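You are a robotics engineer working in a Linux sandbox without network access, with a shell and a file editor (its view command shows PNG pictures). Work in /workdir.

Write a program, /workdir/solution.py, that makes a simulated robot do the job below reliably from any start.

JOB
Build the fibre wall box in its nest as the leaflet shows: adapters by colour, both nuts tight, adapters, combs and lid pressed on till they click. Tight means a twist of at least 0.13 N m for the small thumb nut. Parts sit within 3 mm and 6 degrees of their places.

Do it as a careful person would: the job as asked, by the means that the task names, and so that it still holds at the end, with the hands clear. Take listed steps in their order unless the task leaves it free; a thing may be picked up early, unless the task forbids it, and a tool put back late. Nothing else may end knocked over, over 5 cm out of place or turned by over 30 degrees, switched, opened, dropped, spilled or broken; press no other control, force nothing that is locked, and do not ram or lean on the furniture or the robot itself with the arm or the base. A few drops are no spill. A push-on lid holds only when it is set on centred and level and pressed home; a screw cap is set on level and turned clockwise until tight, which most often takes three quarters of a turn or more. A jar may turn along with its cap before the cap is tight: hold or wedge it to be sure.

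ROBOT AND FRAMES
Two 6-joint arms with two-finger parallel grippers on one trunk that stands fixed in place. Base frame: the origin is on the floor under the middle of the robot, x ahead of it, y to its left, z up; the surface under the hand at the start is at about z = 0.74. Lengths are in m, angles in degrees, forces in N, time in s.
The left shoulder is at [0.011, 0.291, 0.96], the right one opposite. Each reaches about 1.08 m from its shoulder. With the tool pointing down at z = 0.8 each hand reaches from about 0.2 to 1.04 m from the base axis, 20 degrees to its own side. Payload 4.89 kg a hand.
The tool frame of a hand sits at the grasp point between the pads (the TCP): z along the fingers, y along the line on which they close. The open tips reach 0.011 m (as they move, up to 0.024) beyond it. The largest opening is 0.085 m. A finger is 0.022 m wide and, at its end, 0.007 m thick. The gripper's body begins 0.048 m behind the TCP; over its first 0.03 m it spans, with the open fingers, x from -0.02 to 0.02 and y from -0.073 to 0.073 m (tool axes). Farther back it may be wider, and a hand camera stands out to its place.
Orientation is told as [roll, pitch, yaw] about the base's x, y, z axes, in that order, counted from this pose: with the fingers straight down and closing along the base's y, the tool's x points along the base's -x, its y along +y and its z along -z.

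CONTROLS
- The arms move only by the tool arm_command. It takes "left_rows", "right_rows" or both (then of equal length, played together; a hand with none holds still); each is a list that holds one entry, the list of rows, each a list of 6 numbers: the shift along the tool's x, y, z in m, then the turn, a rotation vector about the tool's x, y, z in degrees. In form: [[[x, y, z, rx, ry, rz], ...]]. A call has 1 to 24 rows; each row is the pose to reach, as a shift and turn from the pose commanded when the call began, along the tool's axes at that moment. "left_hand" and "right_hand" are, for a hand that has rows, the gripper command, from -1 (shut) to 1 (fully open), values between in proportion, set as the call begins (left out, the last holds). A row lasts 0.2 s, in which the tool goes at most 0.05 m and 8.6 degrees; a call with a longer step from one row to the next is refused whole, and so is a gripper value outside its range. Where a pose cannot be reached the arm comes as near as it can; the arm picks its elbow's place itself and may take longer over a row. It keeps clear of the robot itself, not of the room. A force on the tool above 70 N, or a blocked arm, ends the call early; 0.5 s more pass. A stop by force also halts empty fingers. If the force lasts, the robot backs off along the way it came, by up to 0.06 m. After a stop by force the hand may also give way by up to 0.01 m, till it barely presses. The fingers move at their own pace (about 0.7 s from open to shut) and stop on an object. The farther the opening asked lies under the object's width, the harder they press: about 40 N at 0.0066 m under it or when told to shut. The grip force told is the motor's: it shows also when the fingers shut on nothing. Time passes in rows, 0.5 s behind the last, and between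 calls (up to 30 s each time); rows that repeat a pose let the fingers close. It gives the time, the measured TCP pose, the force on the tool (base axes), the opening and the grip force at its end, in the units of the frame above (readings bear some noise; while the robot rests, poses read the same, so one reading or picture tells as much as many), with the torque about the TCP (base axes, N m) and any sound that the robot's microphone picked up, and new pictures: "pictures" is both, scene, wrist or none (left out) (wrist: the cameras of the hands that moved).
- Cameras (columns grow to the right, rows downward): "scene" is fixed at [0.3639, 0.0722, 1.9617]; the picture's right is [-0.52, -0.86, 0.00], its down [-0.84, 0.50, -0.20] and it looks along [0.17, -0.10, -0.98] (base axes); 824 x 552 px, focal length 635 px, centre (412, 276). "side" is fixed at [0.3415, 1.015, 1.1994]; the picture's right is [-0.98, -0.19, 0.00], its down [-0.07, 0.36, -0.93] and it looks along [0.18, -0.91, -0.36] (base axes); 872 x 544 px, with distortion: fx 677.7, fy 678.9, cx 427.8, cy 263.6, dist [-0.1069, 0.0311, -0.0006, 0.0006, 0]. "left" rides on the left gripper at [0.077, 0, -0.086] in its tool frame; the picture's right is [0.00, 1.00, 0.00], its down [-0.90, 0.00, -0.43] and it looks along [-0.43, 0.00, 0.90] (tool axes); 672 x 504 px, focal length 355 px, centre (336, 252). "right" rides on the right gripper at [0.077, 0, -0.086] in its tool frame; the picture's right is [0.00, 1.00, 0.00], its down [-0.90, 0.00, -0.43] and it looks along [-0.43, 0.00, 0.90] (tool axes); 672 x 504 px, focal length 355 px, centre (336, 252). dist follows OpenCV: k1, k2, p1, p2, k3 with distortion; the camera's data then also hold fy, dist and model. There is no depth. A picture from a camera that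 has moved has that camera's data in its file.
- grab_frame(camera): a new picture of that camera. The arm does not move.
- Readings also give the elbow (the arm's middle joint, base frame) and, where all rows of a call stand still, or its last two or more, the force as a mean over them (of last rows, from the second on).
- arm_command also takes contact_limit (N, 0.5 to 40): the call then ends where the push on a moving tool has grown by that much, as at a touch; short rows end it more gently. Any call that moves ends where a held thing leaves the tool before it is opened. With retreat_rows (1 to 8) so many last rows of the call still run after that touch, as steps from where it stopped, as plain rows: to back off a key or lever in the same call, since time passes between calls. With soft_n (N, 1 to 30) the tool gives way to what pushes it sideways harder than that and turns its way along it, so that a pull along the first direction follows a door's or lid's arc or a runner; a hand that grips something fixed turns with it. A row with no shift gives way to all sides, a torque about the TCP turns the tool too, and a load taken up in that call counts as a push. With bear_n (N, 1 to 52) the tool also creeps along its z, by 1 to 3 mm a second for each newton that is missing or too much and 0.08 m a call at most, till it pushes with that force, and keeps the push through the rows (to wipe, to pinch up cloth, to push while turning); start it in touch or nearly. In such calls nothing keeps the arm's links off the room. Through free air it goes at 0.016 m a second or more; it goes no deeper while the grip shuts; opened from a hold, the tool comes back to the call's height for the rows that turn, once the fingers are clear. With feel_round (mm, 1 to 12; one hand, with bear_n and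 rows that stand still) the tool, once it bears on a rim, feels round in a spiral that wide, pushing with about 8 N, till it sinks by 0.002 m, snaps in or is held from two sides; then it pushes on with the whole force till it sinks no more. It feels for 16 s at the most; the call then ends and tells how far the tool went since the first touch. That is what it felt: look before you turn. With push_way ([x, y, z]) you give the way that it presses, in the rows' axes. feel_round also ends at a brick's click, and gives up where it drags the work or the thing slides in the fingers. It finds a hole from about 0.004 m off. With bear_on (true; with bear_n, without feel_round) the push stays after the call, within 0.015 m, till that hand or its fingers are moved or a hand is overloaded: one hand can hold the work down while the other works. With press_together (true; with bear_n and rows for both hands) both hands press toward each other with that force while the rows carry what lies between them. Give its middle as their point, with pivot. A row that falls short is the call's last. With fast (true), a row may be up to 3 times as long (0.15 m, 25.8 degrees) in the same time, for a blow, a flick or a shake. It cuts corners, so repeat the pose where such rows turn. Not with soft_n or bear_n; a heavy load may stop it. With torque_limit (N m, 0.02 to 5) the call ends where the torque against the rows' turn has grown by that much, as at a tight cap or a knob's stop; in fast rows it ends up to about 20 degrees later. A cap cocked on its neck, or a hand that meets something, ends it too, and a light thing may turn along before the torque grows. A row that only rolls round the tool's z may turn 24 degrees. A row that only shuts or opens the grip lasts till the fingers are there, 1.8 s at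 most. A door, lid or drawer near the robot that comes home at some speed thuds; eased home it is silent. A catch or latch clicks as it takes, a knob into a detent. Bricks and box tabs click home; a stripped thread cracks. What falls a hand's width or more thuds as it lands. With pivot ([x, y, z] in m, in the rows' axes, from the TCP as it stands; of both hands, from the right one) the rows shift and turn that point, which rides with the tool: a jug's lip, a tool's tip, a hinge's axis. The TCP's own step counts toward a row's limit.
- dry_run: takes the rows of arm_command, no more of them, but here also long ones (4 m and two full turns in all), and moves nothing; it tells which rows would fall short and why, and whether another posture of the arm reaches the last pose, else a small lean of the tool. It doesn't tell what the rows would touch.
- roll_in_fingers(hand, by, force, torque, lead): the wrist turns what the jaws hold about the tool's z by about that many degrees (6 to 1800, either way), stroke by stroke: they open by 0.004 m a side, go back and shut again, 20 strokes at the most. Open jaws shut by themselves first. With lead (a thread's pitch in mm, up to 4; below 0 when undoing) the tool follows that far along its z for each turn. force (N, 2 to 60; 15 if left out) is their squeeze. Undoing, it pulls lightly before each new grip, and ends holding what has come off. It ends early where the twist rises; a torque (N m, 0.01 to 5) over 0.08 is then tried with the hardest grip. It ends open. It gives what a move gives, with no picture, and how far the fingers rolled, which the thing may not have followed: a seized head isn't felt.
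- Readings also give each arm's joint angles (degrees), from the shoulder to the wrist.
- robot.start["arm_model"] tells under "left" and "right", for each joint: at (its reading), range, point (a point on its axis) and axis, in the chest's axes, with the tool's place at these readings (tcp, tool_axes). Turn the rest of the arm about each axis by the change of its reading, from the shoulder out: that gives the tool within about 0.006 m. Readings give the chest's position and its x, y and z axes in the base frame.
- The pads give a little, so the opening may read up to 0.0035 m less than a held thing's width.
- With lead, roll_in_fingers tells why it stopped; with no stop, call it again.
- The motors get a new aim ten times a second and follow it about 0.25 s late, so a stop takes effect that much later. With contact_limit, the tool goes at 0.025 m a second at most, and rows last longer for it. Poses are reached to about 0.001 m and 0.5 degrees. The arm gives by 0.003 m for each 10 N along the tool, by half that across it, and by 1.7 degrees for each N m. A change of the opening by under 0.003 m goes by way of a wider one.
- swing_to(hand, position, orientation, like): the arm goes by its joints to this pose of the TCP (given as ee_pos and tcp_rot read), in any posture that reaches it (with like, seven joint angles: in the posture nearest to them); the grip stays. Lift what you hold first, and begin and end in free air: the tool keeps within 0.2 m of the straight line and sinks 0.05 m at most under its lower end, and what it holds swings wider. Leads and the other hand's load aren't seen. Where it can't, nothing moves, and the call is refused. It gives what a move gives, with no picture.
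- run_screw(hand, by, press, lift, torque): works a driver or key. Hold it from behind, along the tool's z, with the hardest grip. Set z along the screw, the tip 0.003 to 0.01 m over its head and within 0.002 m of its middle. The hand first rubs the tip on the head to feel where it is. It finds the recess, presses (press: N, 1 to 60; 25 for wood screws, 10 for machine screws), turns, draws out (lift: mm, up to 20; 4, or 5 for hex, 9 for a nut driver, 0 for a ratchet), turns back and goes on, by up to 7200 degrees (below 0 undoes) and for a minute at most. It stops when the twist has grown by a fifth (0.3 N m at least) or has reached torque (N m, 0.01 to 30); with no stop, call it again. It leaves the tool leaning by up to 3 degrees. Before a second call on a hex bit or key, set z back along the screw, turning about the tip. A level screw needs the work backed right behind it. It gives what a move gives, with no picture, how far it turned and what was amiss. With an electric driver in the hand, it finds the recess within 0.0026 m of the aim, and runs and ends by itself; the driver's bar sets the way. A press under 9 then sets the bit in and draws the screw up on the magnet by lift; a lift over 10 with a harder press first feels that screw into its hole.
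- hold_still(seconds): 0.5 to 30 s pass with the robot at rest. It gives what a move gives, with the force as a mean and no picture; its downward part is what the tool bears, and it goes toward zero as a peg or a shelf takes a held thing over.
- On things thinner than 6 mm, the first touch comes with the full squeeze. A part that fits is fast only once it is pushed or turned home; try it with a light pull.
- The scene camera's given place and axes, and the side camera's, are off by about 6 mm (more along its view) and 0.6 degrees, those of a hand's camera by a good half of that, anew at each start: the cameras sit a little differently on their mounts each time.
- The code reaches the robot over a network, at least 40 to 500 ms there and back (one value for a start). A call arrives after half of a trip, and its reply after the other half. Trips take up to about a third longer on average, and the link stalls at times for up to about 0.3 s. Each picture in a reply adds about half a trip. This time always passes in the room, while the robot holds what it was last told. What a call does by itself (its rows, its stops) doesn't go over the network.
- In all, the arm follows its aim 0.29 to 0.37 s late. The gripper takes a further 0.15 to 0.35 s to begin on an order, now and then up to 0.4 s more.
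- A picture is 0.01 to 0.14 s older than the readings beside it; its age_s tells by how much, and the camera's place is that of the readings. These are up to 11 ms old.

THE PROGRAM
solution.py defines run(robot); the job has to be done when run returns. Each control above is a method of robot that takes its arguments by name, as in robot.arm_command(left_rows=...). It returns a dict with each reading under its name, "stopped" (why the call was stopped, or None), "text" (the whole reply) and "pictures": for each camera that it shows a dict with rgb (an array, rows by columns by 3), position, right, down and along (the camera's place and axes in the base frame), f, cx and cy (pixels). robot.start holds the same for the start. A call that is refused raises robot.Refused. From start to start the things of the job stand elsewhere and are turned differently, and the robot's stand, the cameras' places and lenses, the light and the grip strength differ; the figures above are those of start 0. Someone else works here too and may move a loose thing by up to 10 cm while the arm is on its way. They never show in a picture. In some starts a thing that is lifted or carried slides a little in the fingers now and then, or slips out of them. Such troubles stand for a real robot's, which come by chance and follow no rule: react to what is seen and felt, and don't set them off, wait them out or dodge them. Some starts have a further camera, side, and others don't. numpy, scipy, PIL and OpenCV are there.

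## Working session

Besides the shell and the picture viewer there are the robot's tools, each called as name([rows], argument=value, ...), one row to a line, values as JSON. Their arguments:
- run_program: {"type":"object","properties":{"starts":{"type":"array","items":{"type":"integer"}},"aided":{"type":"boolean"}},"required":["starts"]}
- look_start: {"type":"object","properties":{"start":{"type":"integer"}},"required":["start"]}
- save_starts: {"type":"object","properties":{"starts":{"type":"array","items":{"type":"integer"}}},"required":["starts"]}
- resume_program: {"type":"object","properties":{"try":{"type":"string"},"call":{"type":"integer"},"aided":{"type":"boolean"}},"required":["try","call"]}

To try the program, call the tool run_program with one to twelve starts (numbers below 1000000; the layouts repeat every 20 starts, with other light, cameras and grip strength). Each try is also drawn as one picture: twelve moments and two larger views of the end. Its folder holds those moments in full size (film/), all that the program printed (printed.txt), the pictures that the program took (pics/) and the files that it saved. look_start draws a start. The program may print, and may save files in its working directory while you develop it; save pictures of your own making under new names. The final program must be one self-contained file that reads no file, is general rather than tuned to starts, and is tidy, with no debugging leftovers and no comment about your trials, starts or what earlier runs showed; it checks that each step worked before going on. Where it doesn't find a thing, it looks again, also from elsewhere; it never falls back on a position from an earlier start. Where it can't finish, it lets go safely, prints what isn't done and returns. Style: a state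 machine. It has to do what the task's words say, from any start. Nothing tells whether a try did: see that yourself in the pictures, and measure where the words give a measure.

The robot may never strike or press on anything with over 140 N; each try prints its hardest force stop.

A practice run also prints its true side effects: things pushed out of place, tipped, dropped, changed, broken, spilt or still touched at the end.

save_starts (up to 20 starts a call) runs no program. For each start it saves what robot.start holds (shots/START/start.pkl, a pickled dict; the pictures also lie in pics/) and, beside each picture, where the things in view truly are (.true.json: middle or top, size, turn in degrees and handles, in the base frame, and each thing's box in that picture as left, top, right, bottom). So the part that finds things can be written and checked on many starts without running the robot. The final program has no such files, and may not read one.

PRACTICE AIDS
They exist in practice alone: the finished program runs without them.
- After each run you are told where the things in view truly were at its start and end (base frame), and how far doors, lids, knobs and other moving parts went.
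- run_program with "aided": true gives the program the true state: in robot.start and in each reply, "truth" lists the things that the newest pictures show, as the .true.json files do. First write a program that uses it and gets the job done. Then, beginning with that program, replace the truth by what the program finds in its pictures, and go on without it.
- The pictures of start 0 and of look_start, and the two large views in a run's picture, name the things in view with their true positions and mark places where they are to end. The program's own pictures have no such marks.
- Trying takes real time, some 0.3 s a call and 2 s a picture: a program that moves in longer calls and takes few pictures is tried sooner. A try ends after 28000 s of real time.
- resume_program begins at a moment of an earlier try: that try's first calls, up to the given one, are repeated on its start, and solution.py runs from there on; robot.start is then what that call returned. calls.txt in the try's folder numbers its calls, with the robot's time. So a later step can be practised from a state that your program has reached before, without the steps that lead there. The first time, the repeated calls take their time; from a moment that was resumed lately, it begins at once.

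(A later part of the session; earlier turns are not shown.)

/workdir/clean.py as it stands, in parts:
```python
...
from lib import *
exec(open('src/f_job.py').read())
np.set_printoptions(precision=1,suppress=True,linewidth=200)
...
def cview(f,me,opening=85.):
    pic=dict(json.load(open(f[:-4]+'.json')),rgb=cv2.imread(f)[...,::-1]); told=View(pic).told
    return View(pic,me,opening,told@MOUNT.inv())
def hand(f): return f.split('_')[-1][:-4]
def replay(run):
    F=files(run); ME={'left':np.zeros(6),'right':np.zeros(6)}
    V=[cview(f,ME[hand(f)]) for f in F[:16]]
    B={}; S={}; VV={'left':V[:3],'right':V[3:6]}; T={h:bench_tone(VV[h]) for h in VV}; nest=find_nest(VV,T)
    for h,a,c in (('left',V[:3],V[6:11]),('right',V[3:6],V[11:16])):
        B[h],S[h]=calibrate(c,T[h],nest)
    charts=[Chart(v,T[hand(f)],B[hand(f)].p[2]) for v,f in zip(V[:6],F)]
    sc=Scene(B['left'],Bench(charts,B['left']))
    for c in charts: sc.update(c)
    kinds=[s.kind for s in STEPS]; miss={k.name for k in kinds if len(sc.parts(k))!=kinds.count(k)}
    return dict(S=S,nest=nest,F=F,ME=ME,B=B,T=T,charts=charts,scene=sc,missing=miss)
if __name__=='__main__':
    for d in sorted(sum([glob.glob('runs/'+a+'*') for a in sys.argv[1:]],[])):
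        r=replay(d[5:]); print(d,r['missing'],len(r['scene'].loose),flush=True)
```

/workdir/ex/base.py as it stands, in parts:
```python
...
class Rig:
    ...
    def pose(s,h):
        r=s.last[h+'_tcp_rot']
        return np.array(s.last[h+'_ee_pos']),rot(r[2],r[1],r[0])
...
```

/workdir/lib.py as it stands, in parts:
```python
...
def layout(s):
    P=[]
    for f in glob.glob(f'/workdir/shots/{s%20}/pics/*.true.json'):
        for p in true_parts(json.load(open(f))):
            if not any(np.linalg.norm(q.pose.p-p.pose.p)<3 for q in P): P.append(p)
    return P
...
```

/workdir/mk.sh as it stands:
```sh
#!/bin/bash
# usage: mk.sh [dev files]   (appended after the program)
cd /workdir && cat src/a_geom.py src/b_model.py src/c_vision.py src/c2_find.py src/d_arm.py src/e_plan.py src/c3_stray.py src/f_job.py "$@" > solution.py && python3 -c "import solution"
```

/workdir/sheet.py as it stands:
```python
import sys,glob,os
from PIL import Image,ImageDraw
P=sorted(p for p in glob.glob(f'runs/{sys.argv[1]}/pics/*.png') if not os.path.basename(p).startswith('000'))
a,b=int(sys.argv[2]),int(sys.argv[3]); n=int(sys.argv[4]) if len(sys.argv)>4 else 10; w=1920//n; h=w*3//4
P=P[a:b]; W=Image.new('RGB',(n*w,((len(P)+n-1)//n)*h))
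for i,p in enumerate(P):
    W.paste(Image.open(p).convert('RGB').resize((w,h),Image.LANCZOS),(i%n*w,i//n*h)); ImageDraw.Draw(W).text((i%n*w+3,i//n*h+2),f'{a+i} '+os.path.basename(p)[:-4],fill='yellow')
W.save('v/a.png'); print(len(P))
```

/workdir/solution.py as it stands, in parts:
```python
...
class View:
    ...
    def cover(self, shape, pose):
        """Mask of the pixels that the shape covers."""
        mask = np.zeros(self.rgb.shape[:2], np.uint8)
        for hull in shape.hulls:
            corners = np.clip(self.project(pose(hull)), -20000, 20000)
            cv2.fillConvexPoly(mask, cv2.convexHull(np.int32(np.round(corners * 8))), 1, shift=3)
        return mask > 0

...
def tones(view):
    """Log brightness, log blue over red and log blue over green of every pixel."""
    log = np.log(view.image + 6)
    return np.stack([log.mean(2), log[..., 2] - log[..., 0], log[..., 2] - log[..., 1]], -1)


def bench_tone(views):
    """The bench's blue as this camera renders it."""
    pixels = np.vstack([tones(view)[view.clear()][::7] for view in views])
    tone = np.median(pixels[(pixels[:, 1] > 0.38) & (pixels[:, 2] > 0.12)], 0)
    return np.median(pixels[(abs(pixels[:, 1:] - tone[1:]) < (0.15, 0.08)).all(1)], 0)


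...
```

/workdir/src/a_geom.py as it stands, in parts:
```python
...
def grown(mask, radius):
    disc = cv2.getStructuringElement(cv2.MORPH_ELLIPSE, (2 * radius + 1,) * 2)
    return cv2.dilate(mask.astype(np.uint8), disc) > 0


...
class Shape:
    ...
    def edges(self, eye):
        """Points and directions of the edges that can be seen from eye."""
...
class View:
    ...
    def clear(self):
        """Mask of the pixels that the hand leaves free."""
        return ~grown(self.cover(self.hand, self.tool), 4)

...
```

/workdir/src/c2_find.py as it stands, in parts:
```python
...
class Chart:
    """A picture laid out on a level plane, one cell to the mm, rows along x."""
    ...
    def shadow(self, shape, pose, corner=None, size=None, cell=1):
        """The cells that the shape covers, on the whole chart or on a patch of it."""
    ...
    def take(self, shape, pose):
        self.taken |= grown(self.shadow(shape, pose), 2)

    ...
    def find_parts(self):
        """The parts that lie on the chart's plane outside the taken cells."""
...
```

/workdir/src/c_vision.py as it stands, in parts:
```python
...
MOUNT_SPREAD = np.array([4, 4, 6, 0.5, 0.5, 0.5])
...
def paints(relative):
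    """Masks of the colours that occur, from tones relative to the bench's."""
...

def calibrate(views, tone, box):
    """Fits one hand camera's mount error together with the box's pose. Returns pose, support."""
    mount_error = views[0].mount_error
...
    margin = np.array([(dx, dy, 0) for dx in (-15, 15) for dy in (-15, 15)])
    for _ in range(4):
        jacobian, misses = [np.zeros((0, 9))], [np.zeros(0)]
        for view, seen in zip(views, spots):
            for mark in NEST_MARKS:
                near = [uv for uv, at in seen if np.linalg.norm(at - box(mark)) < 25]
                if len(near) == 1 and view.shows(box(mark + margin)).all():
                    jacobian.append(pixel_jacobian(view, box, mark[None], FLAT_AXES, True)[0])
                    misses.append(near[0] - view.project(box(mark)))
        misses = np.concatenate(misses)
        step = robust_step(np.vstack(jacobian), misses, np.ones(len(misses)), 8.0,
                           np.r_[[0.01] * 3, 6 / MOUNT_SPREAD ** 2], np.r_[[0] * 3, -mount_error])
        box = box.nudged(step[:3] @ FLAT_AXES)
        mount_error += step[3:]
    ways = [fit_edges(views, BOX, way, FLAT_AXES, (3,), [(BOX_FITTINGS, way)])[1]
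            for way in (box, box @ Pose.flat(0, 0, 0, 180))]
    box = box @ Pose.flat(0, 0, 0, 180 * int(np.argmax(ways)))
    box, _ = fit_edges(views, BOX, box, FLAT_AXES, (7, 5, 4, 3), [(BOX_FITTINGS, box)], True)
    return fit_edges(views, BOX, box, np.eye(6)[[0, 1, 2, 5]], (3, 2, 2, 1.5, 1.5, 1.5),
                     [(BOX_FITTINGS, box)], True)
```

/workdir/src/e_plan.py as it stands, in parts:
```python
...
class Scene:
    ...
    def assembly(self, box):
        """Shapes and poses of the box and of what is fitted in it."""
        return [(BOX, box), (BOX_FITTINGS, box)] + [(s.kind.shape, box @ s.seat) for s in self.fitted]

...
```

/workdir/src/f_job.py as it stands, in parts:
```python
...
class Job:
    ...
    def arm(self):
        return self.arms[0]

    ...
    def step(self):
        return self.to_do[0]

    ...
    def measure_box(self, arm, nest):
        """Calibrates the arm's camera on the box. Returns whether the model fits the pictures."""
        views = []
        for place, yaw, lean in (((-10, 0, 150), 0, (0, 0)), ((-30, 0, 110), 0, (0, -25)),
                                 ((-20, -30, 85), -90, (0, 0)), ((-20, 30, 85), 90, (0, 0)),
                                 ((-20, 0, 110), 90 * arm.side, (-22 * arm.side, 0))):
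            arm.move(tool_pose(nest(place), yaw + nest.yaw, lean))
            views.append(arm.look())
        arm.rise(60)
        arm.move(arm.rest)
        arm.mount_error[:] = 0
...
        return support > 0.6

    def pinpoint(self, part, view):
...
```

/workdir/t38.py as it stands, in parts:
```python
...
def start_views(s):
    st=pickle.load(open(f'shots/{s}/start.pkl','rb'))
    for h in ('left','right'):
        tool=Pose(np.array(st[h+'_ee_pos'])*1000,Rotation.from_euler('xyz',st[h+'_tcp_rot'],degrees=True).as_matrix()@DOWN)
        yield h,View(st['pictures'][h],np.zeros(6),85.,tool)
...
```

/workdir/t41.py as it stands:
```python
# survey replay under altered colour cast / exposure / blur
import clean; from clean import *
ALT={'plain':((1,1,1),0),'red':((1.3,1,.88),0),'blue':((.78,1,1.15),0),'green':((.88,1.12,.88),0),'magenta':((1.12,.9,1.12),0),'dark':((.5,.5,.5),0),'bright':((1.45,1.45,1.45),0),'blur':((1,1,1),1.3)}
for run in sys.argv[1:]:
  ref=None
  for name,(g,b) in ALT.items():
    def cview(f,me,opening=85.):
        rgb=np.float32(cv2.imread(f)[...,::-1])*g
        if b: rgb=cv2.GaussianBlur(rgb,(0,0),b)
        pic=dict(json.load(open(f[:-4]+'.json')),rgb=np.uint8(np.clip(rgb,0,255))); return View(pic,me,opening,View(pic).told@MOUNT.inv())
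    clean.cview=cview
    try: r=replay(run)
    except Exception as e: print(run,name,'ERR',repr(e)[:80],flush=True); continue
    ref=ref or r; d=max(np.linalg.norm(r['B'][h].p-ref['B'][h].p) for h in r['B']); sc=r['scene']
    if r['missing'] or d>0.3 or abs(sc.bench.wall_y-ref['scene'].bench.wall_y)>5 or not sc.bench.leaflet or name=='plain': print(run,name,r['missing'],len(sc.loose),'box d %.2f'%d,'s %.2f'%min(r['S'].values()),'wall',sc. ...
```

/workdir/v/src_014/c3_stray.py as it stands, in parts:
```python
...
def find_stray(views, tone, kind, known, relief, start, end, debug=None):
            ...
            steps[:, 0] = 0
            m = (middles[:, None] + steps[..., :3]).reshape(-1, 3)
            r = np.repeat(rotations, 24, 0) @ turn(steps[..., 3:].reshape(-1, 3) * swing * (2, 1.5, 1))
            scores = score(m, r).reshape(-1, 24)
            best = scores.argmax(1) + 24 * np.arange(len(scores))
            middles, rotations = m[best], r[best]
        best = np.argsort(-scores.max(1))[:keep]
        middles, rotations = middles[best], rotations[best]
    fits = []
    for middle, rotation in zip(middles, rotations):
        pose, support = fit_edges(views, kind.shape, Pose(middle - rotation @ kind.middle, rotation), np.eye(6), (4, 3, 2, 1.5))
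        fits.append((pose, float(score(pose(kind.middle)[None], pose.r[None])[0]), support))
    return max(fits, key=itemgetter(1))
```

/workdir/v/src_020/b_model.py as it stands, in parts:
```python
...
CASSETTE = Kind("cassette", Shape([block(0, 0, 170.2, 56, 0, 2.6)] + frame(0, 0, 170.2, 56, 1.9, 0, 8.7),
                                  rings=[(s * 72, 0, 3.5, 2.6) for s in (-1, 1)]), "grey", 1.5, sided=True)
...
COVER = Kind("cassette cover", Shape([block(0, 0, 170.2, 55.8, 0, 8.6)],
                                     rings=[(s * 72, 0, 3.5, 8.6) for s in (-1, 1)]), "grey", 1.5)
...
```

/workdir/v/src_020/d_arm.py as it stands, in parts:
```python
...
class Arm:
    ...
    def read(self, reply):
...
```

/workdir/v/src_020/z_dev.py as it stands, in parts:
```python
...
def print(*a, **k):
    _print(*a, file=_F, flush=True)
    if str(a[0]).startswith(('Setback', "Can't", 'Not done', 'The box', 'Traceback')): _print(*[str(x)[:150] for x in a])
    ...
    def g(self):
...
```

View /workdir/v/a.png

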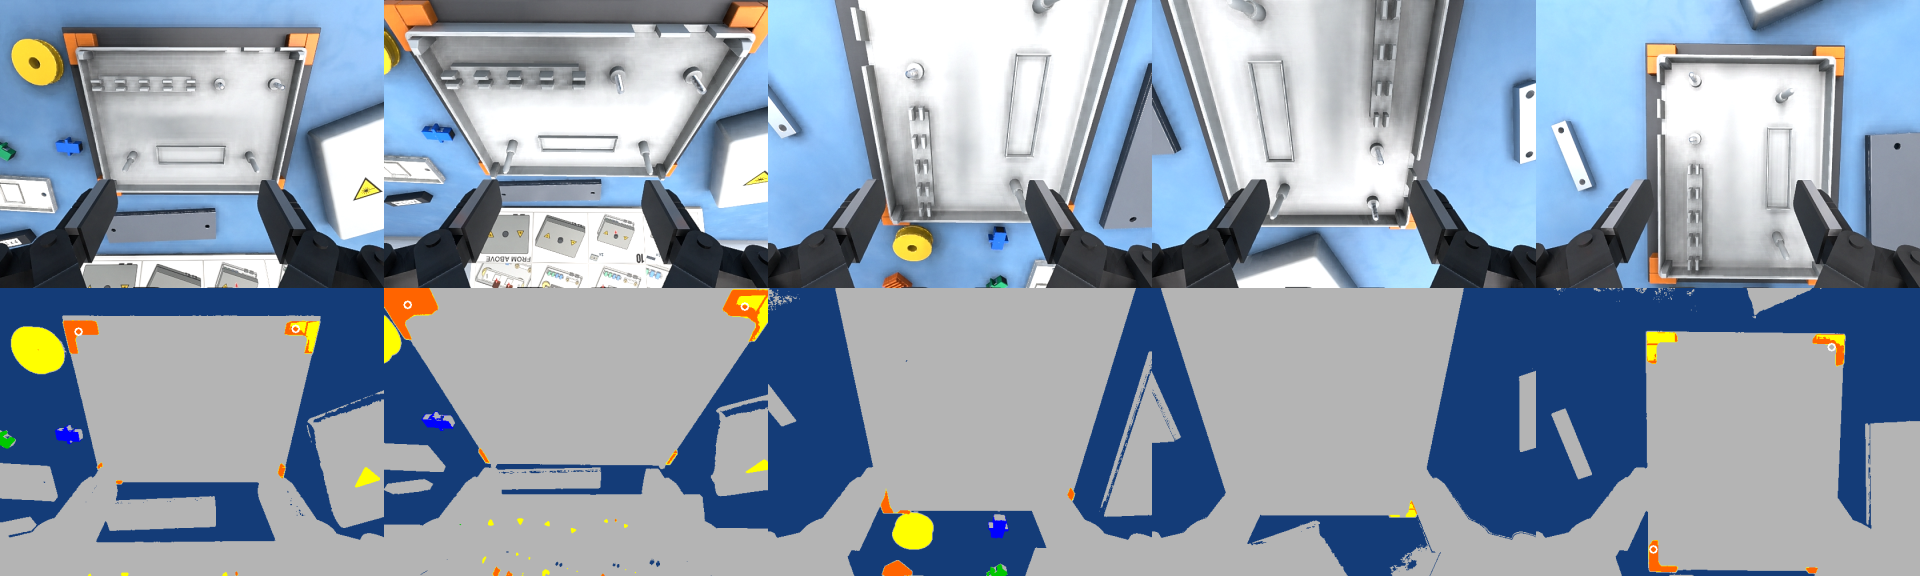

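```bash
cd /workdir; python3 - <<'E'
v=open('src/c_vision.py').read(); j=open('src/f_job.py').read()
def rep(s,a,b):
    assert s.count(a)==1,(a,s.count(a)); return s.replace(a,b)
v=rep(v,'''def calibrate(views, tone, box):
    """Fits one hand camera's mount error together with the box's pose. Returns pose, support."""
    mount_error = views[0].mount_error
''','''def fit_corners(views, tone, box):
    """Fits a hand camera's mount error and the box's pose roughly to the orange corners."""
    mount_error = views[0].mount_error
''')
v=rep(v,'''        mount_error += step[3:]
    ways =''','''        mount_error += step[3:]
    return box


def fit_box(views, box):
    """Fits a hand camera's mount error and the box's pose to the box's edges. Returns pose, support."""
    ways =''')
v=v.rstrip('\n')+'''


def calibrate(views, tone, nest):
    """Finds a hand camera's mount error from one guess after another. Returns the box's pose or None."""
    mount_error, random = views[0].mount_error, np.random.default_rng(0)
    mount_error[:] = 0
    rough = fit_corners(views, tone, nest)
    guesses = [(rough, mount_error.copy())]
    guesses += [(box, share * mount_error + random.normal(0, MOUNT_SPREAD / 2))
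                for box, share in [(rough, 1), (nest, 0)] * 10]
    for guess, mount_error[:] in guesses:
        box, support = fit_box(views, guess)
        if support > 0.68:
            return box
    return None
'''
v=rep(v,'''    for guess, mount_error[:] in guesses:
''','''    for guess, error in guesses:
        mount_error[:] = error
''')
j=rep(j,'''        arm.mount_error[:] = 0
        arm.box, support = calibrate(views, arm.bench_tone, nest)
        return support > 0.6
''','''        arm.box = calibrate(views, arm.bench_tone, nest)
        return arm.box is not None
''')
open('src/c_vision.py','w').write(v); open('src/f_job.py','w').write(j)
c=open('clean.py').read()
c=rep(c,"B[h],S[h]=calibrate(c,T[h],nest)","SUP.clear(); B[h]=calibrate(c,T[h],nest); S[h]=SUP[-1]; N.append(len(SUP))")
c=rep(c,"B={}; S={};","B={}; S={}; N=[];").replace("dict(S=S,","dict(N=N,S=S,")
c=rep(c,"def replay(run):","SUP=[]; _fb=fit_box\ndef _fit_box(*a):\n    r=_fb(*a); SUP.append(r[1]); return r\nimport lib; lib.fit_box=_fit_box\ndef replay(run):")
open('clean.py','w').write(c)
t=open('t41.py').read().replace("if r['missing'] or","if max(r['N'])>1 or r['missing'] or").replace("'wall',sc","r['N'],'wall',sc").replace("  for name,(g,b) in ALT.items():","  for name,(g,b) in ALT.items():\n    if name not in os.environ.get('A',name): continue").replace("import clean;","import os,clean;").replace("'blur':","'glow':((1.7,1.7,1.7),0),'haze':((.7,.7,.7),1.8),'blur':")
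open('t41.py','w').write(t)
E
export A=plain,bright,glow,haze; (timeout 570 python3 t41.py 021_start30{0,2,4,6,8} > v/o1.txt 2>&1 & timeout 570 python3 t41.py 021_start30{1,3,5,7,9} > v/o2.txt 2>&1; wait); cat v/o1.txt v/o2.txt
```

```text
021_start300 plain set() 17 box d 0.00 s 0.91 [1, 1] wall -576.0 True
021_start300 glow ERR AttributeError("'NoneType' object has no attribute 'p'")
021_start302 plain set() 17 box d 0.00 s 0.88 [1, 1] wall -576.0 True
021_start302 glow ERR AttributeError("'NoneType' object has no attribute 'p'")
021_start304 plain set() 17 box d 0.00 s 0.90 [1, 1] wall -628.0 True
021_start304 bright set() 17 box d 0.03 s 0.91 [1, 5] wall -628.0 True
021_start304 glow ERR AttributeError("'NoneType' object has no attribute 'p'")
021_start306 plain set() 17 box d 0.00 s 0.92 [1, 1] wall -576.0 True
021_start308 plain set() 17 box d 0.00 s 0.89 [1, 1] wall -628.0 True
021_start308 glow {'clamp bar'} 16 box d 0.02 s 0.89 [1, 1] wall -628.0 True
021_start301 plain set() 17 box d 0.00 s 0.85 [1, 1] wall -628.0 True
021_start303 plain set() 17 box d 0.00 s 0.92 [1, 1] wall -576.0 True
021_start303 bright set() 17 box d 1.07 s 0.76 [1, 2] wall -580.0 True
021_start303 glow {'thumb nut', 'green adapter'} 14 box d 0.32 s 0.87 [1, 1] wall -576.0 True
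021_start303 haze {'thumb nut', 'grommet'} 15 box d 0.17 s 0.75 [1, 1] wall -576.0 True
021_start305 plain set() 17 box d 0.00 s 0.90 [1, 1] wall -628.0 True
021_start305 glow {'thumb nut'} 16 box d 0.06 s 0.91 [2, 1] wall -628.0 True
021_start305 haze {'grommet'} 16 box d 0.22 s 0.74 [1, 1] wall -628.0 True
021_start307 plain set() 17 box d 0.00 s 0.88 [1, 1] wall -628.0 True
021_start307 glow {'thumb nut', 'clamp bar', 'lid'} 13 box d 0.02 s 0.89 [1, 1] wall -628.0 True
021_start309 plain set() 17 box d 0.00 s 0.89 [1, 1] wall -628.0 True
021_start309 bright set() 17 box d 0.06 s 0.90 [1, 3] wall -628.0 True
021_start309 glow ERR AttributeError("'NoneType' object has no attribute 'p'")
```

```bash
cd /workdir; python3 - <<'E'
v=open('src/c_vision.py').read()
old=v[v.index("    for guess, error in guesses:"):]
new='''    fits = []
    for guess, error in guesses:
        mount_error[:] = error
        box, support = fit_box(views, guess)
        if support > 0.82:
            return box
        fits.append((box, support, mount_error.copy()))
    box, support, mount_error[:] = max(fits, key=itemgetter(1))
    return box if support > 0.6 else None
'''
open('src/c_vision.py','w').write(v.replace(old,new))
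c=open('clean.py').read().replace("S[h]=SUP[-1]","S[h]=max(SUP)").replace("print(d,r['missing'],","print(d,r['missing'],r['N'],{h:round(s,2) for h,s in r['S'].items()},")
open('clean.py','w').write(c)
E
(A=plain,bright,haze timeout 570 python3 t41.py 021_start30{3,4} > v/o1.txt 2>&1; timeout 400 python3 clean.py 019 >> v/o1.txt 2>&1) & timeout 570 python3 clean.py 018 021_start31 > v/o2.txt 2>&1; wait; cat v/o1.txt v/o2.txt; sed -n '/^def tones/,$p' src/c_vision.py
```

```text
021_start303 plain set() 17 box d 0.00 s 0.92 [1, 1] wall -576.0 True
021_start303 bright set() 17 box d 0.03 s 0.92 [1, 15] wall -576.0 True
021_start303 haze {'thumb nut', 'grommet'} 15 box d 0.17 s 0.76 [21, 21] wall -576.0 True
021_start304 plain set() 17 box d 0.00 s 0.90 [1, 1] wall -628.0 True
021_start304 bright set() 17 box d 0.03 s 0.91 [1, 5] wall -628.0 True
021_start304 haze set() 17 box d 0.22 s 0.74 [21, 21] wall -628.0 True
runs/019_start118 set() [1, 1] {'left': 0.86, 'right': 0.89} 17
runs/019_start138 set() [1, 1] {'left': 0.94, 'right': 0.91} 17
runs/019_start158 set() [21, 1] {'left': 0.82, 'right': 0.89} 17
runs/019_start178 set() [1, 1] {'left': 0.91, 'right': 0.88} 17
runs/019_start198 set() [1, 1] {'left': 0.86, 'right': 0.92} 17
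runs/019_start218 set() [1, 1] {'left': 0.9, 'right': 0.88} 17
runs/019_start238 set() [1, 1] {'left': 0.91, 'right': 0.85} 17
runs/019_start258 set() [1, 1] {'left': 0.85, 'right': 0.92} 17
runs/018_start100 set() [1, 1] {'left': 0.91, 'right': 0.9} 17
runs/018_start101 set() [1, 1] {'left': 0.85, 'right': 0.88} 17
runs/018_start90 set() [1, 1] {'left': 0.86, 'right': 0.92} 17
runs/018_start91 set() [1, 1] {'left': 0.89, 'right': 0.89} 17
runs/018_start92 set() [1, 1] {'left': 0.86, 'right': 0.86} 17
runs/018_start93 set() [1, 1] {'left': 0.92, 'right': 0.85} 17
runs/018_start94 set() [1, 1] {'left': 0.89, 'right': 0.86} 17
runs/018_start95 set() [1, 1] {'left': 0.86, 'right': 0.93} 17
runs/018_start96 set() [1, 1] {'left': 0.86, 'right': 0.91} 17
runs/018_start97 set() [1, 1] {'left': 0.93, 'right': 0.83} 17
runs/018_start98 set() [1, 1] {'left': 0.84, 'right': 0.89} 17
runs/018_start99 set() [1, 1] {'left': 0.86, 'right': 0.89} 17
runs/021_start310 set() [1, 1] {'left': 0.87, 'right': 0.91} 17
runs/021_start311 set() [1, 1] {'left': 0.89, 'right': 0.91} 17
def tones(view):
    """Log brightness, log blue over red and log blue over green of every pixel."""
    log = np.log(view.image + 6)
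    return np.stack([log.mean(2), log[..., 2] - log[..., 0], log[..., 2] - log[..., 1]], -1)


def bench_tone(views):
    """The bench's tone as this camera renders it: that of the bluest large area."""
    pixels = np.vstack([tones(view)[view.clear()][::7] for view in views])
    tone = np.median(pixels[pixels[:, 1] > np.percentile(pixels[:, 1], 70)], 0)
    return np.median(pixels[(abs(pixels[:, 1:] - tone[1:]) < (0.15, 0.08)).all(1)], 0)


def paints(relative):
    """Masks of the colours that occur, from tones relative to the bench's."""
    light, over_red, over_green = np.moveaxis(relative, -1, 0)
    redness = over_green - over_red
    warm = (over_red < -0.8) | ((over_green < -0.45) & (redness > 0.2))
    green = (over_green < -0.3) & (redness < -0.1)
    blue = (over_green > 0.13) & (over_red > 0.05)
    grey = ~warm & ~green & ((over_red + 1.5 * over_green < -0.4) | (light < -0.9))
    return {"bench": ~(warm | green | blue | grey), "blue": blue, "green": green, "grey": grey,
            "yellow": warm & (redness < 0.66), "orange": warm & (redness > 0.6)}


def orange_spots(view, tone, z):
    """Middle pixel and bench position of each orange patch of a nest corner's size."""
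    mask = np.uint8(paints(tones(view) - tone)["orange"] & view.clear())
    mask = cv2.morphologyEx(mask, cv2.MORPH_CLOSE, np.ones((3, 3)))
    _, _, stats, middles = cv2.connectedComponentsWithStats(mask)
    spots = []
    for area, middle in zip(stats[1:, 4], middles[1:]):
        here, right, below = view.on_plane(middle + np.array([(0, 0), (1, 0), (0, 1)]), z)
        if 150 < area * np.linalg.norm(np.cross(right - here, below - here)) < 1400:
            spots.append((middle, here))
    return spots


def find_nest(views, tone):
    """Rough pose of the nest from its orange corners, or None. Its slots may be on either side.

    views and tone hold each camera's pictures and bench tone.
    """
    z = NOMINAL_BENCH_Z
    spots = np.array([at for camera in views for view in views[camera]
                      for _, at in orange_spots(view, tone[camera], z + 14)]).reshape(-1, 3)
    best, best_cost = None, 42.0
    for a in spots:
        for b in spots:
            d = b - a
            if abs(np.hypot(d[0], d[1]) - 2 * np.hypot(*NEST_MARKS[0, :2])) > 20:
                continue
            for mark in NEST_MARKS[2:]:
                yaw = np.degrees(np.arctan2(d[1], d[0]) - np.arctan2(mark[1], mark[0]))
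                pose = Pose.flat(*(a + b)[:2] / 2, z, wrap(yaw, 180))
                gaps = np.linalg.norm(pose(NEST_MARKS)[:, None] - spots, axis=2).min(1)
                cost = np.minimum(gaps, 25).sum()
                if cost < best_cost:
                    best, best_cost = pose, cost
    return best


def fit_corners(views, tone, box):
    """Fits a hand camera's mount error and the box's pose roughly to the orange corners."""
    mount_error = views[0].mount_error
    spots = [orange_spots(view, tone, box.p[2] + 14) for view in views]
    margin = np.array([(dx, dy, 0) for dx in (-15, 15) for dy in (-15, 15)])
    for _ in range(4):
        jacobian, misses = [np.zeros((0, 9))], [np.zeros(0)]
        for view, seen in zip(views, spots):
            for mark in NEST_MARKS:
                near = [uv for uv, at in seen if np.linalg.norm(at - box(mark)) < 25]
                if len(near) == 1 and view.shows(box(mark + margin)).all():
                    jacobian.append(pixel_jacobian(view, box, mark[None], FLAT_AXES, True)[0])
                    misses.append(near[0] - view.project(box(mark)))
        misses = np.concatenate(misses)
        step = robust_step(np.vstack(jacobian), misses, np.ones(len(misses)), 8.0,
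                           np.r_[[0.01] * 3, 6 / MOUNT_SPREAD ** 2], np.r_[[0] * 3, -mount_error])
        box = box.nudged(step[:3] @ FLAT_AXES)
        mount_error += step[3:]
    return box


def fit_box(views, box):
    """Fits a hand camera's mount error and the box's pose to the box's edges. Returns pose, support."""
    ways = [fit_edges(views, BOX, way, FLAT_AXES, (3,), [(BOX_FITTINGS, way)])[1]
            for way in (box, box @ Pose.flat(0, 0, 0, 180))]
    box = box @ Pose.flat(0, 0, 0, 180 * int(np.argmax(ways)))
    box, _ = fit_edges(views, BOX, box, FLAT_AXES, (7, 5, 4, 3), [(BOX_FITTINGS, box)], True)
    return fit_edges(views, BOX, box, np.eye(6)[[0, 1, 2, 5]], (3, 2, 2, 1.5, 1.5, 1.5),
                     [(BOX_FITTINGS, box)], True)


def calibrate(views, tone, nest):
    """Finds a hand camera's mount error from one guess after another. Returns the box's pose or None."""
    mount_error, random = views[0].mount_error, np.random.default_rng(0)
    mount_error[:] = 0
    rough = fit_corners(views, tone, nest)
    guesses = [(rough, mount_error.copy())]
    guesses += [(box, share * mount_error + random.normal(0, MOUNT_SPREAD / 2))
                for box, share in [(rough, 1), (nest, 0)] * 10]
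    fits = []
    for guess, error in guesses:
        mount_error[:] = error
        box, support = fit_box(views, guess)
        if support > 0.82:
            return box
        fits.append((box, support, mount_error.copy()))
    box, support, mount_error[:] = max(fits, key=itemgetter(1))
    return box if support > 0.6 else None
```

```bash
cd /workdir; python3 sheet.py 021_start311 62 86 8; cp v/a.png v/b.png; python3 sheet.py 021_start302 16 116 10
```

```text
24
100
```

View /workdir/v/b.png

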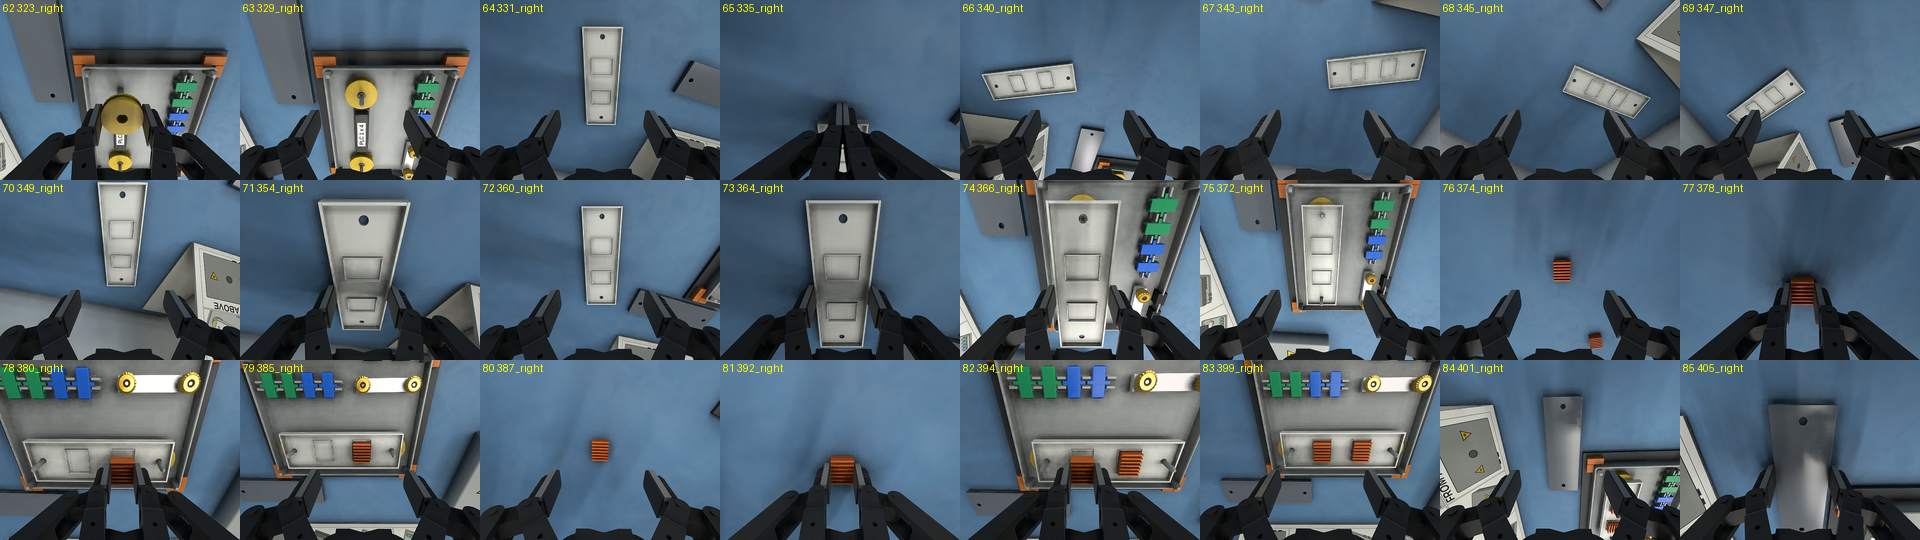

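View /workdir/v/a.png

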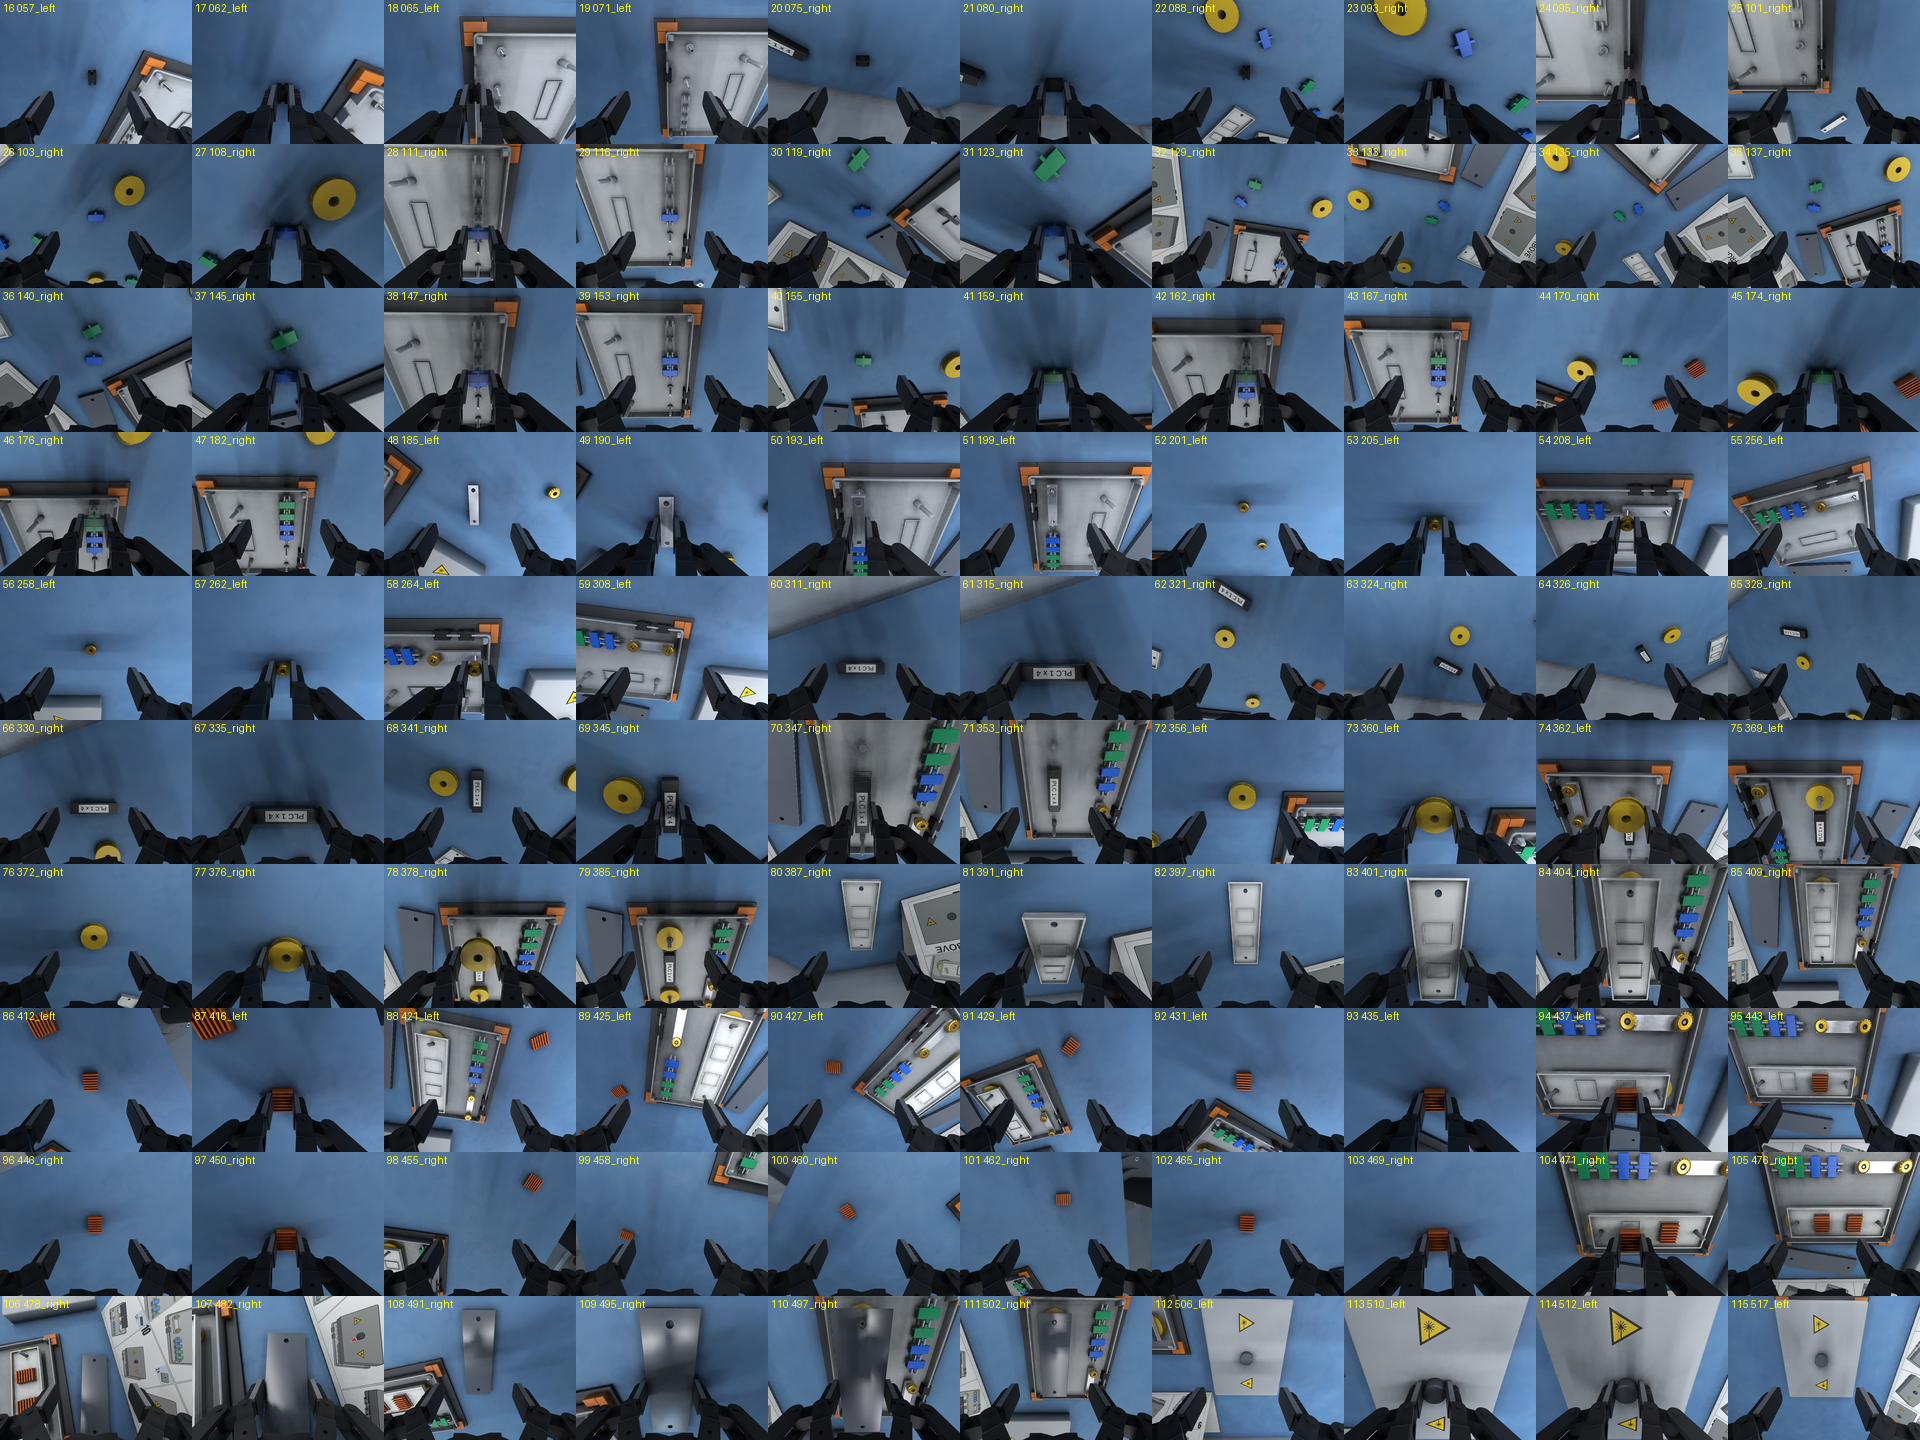

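```bash
cd /workdir; cat > t43.py <<'E'
# all pictures of clean runs: finds of the wrong kind at a start place, and cassette/cover margins
from clean import *
STAT={}
_sf=Chart.shade_fits
def sf(self,kind,pose):
    if kind in (CASSETTE,COVER):
        sh=self.shadow(kind.shape,pose); light=self.light[sh&self.seen]; beside=grown(sh,12)&~grown(sh,3)&self.seen&self.paints['bench']
        self.stat=(np.percentile(light,40)-np.median(self.light[beside]),pose.p)
        self.stats=getattr(self,'stats',[])+[self.stat]
    return _sf(self,kind,pose)
Chart.shade_fits=sf
for run in sys.argv[1:]:
    r=replay(run); truth=layout(int(run.split('start')[1])); sc=r['scene']; S={CASSETTE:[],COVER:[]}
    for i,f in enumerate(r['F']):
        h=hand(f); v=cview(f,r['ME'][h])
        if v.tool.p[2]<800 or 6<=i<16: continue
        c=Chart(v,r['T'][h],740)
        for s,p in sc.assembly(sc.box): c.take(s,p)
        c.take(sc.bench.leaflet,sc.bench.leaflet.pose)
        for p in c.find_parts():
            o=[t for t in truth if np.linalg.norm(t.pose.p-p.pose.p)<10]
            if o and o[0].kind is not p.kind: print(run,i,f[-13:],'saw',p.kind.name,'at',o[0].kind.name,flush=True)
        for st,p in getattr(c,'stats',[]):
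            for t in truth:
                if t.kind in S and np.linalg.norm(t.pose.p-p)<15: S[t.kind].append(st)
    print(run,'cassette min %.2f'%min(S[CASSETTE]),'cover max',['%.2f'%x for x in sorted(set(np.round(S[COVER],2)))[-3:]],flush=True)
E
(timeout 570 python3 t43.py 021_start3{00,02,04,06,08,10} > v/o1.txt 2>&1 & timeout 570 python3 t43.py 021_start3{01,03,05,07,09,11} > v/o2.txt 2>&1; wait); cat v/o1.txt v/o2.txt
```

```text
021_start300 cassette min 0.40 cover max ['-0.09', '-0.08', '-0.07']
021_start302 cassette min 0.50 cover max ['-0.04', '-0.03', '-0.02']
021_start304 cassette min 0.36 cover max ['-0.10', '-0.09', '-0.04']
021_start306 cassette min 0.40 cover max ['-0.09', '0.01', '0.02']
021_start308 cassette min 0.43 cover max ['-0.09', '-0.01', '-0.00']
021_start310 89 433_right.png saw cassette cover at spool
021_start310 cassette min 0.40 cover max ['-0.10', '-0.09', '-0.02']
021_start301 cassette min 0.42 cover max ['-0.06', '-0.05', '-0.02']
021_start303 cassette min 0.44 cover max ['-0.10', '-0.09', '-0.08']
021_start305 cassette min 0.43 cover max ['-0.10', '-0.08', '-0.07']
021_start307 cassette min 0.53 cover max ['-0.08', '-0.07', '-0.02']
021_start309 cassette min 0.39 cover max ['-0.14', '-0.13', '-0.00']
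021_start311 86 412_right.png saw cassette cover at grommet
021_start311 cassette min 0.48 cover max ['-0.08', '-0.05', '0.07']
```

```bash
cd /workdir; cat > t44.py <<'E'
from t38 import *
R=[]
for s in range(int(sys.argv[1]),int(sys.argv[2])):
    for h,v in start_views(s):
        t=bench_tone([v]); g=np.float32(v.rgb).mean(2); P=paints(tones(v)-t); b=~grown(~P['bench'],6)
        noise=1.48*np.median(abs((g-cv2.GaussianBlur(g,(0,0),2))[b]))/np.median(g[b])
        hand=v.cover(v.hand,v.tool); rim=grown(hand,6)&grown(~hand,6)
        gr=lambda x:np.hypot(cv2.Sobel(x,cv2.CV_32F,1,0),cv2.Sobel(x,cv2.CV_32F,0,1))
        sharp=np.percentile(gr(g)[rim],97)/np.percentile(gr(cv2.GaussianBlur(g,(0,0),2))[rim],97)
        R.append((s,h=='right',*t,t[2]-t[1],noise*100,sharp))
R=np.array(R,float)
for i,n in enumerate(('light','b/r','b/g','r/g','noise%','sharp'),2):
    o=np.argsort(R[:,i]); print(n,'median %.2f'%np.median(R[:,i]),'low',[f"{int(r[0])}{'lr'[int(r[1])]}:{r[i]:.2f}" for r in R[o[:4]]],'high',[f"{int(r[0])}{'lr'[int(r[1])]}:{r[i]:.2f}" for r in R[o[-4:]]])
E
python3 t44.py 1000 1100; ./mk.sh src/z_dev.py
```

```text
light median 4.72 low ['1016r:4.36', '1063r:4.42', '1047r:4.43', '1018r:4.45'] high ['1094r:4.99', '1050l:5.01', '1038l:5.04', '1036l:5.13']
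b/r median 0.56 low ['1099r:0.24', '1061l:0.42', '1077l:0.43', '1074l:0.43'] high ['1008r:0.70', '1042l:0.70', '1057r:0.71', '1058r:0.73']
b/g median 0.25 low ['1099r:0.14', '1061l:0.17', '1074l:0.18', '1063r:0.18'] high ['1008l:0.32', '1080r:0.32', '1008r:0.33', '1058r:0.34']
r/g median -0.31 low ['1057r:-0.41', '1042l:-0.40', '1058r:-0.39', '1010l:-0.39'] high ['1061l:-0.25', '1021r:-0.24', '1077l:-0.23', '1099r:-0.10']
noise% median 0.67 low ['1006l:0.52', '1010l:0.52', '1065l:0.53', '1028l:0.54'] high ['1018r:0.83', '1047r:0.84', '1016r:0.87', '1063r:0.88']
sharp median 2.24 low ['1015r:1.51', '1061r:1.60', '1096r:1.63', '1034r:1.66'] high ['1067l:2.91', '1023l:2.95', '1001r:2.95', '1084l:2.98']
```

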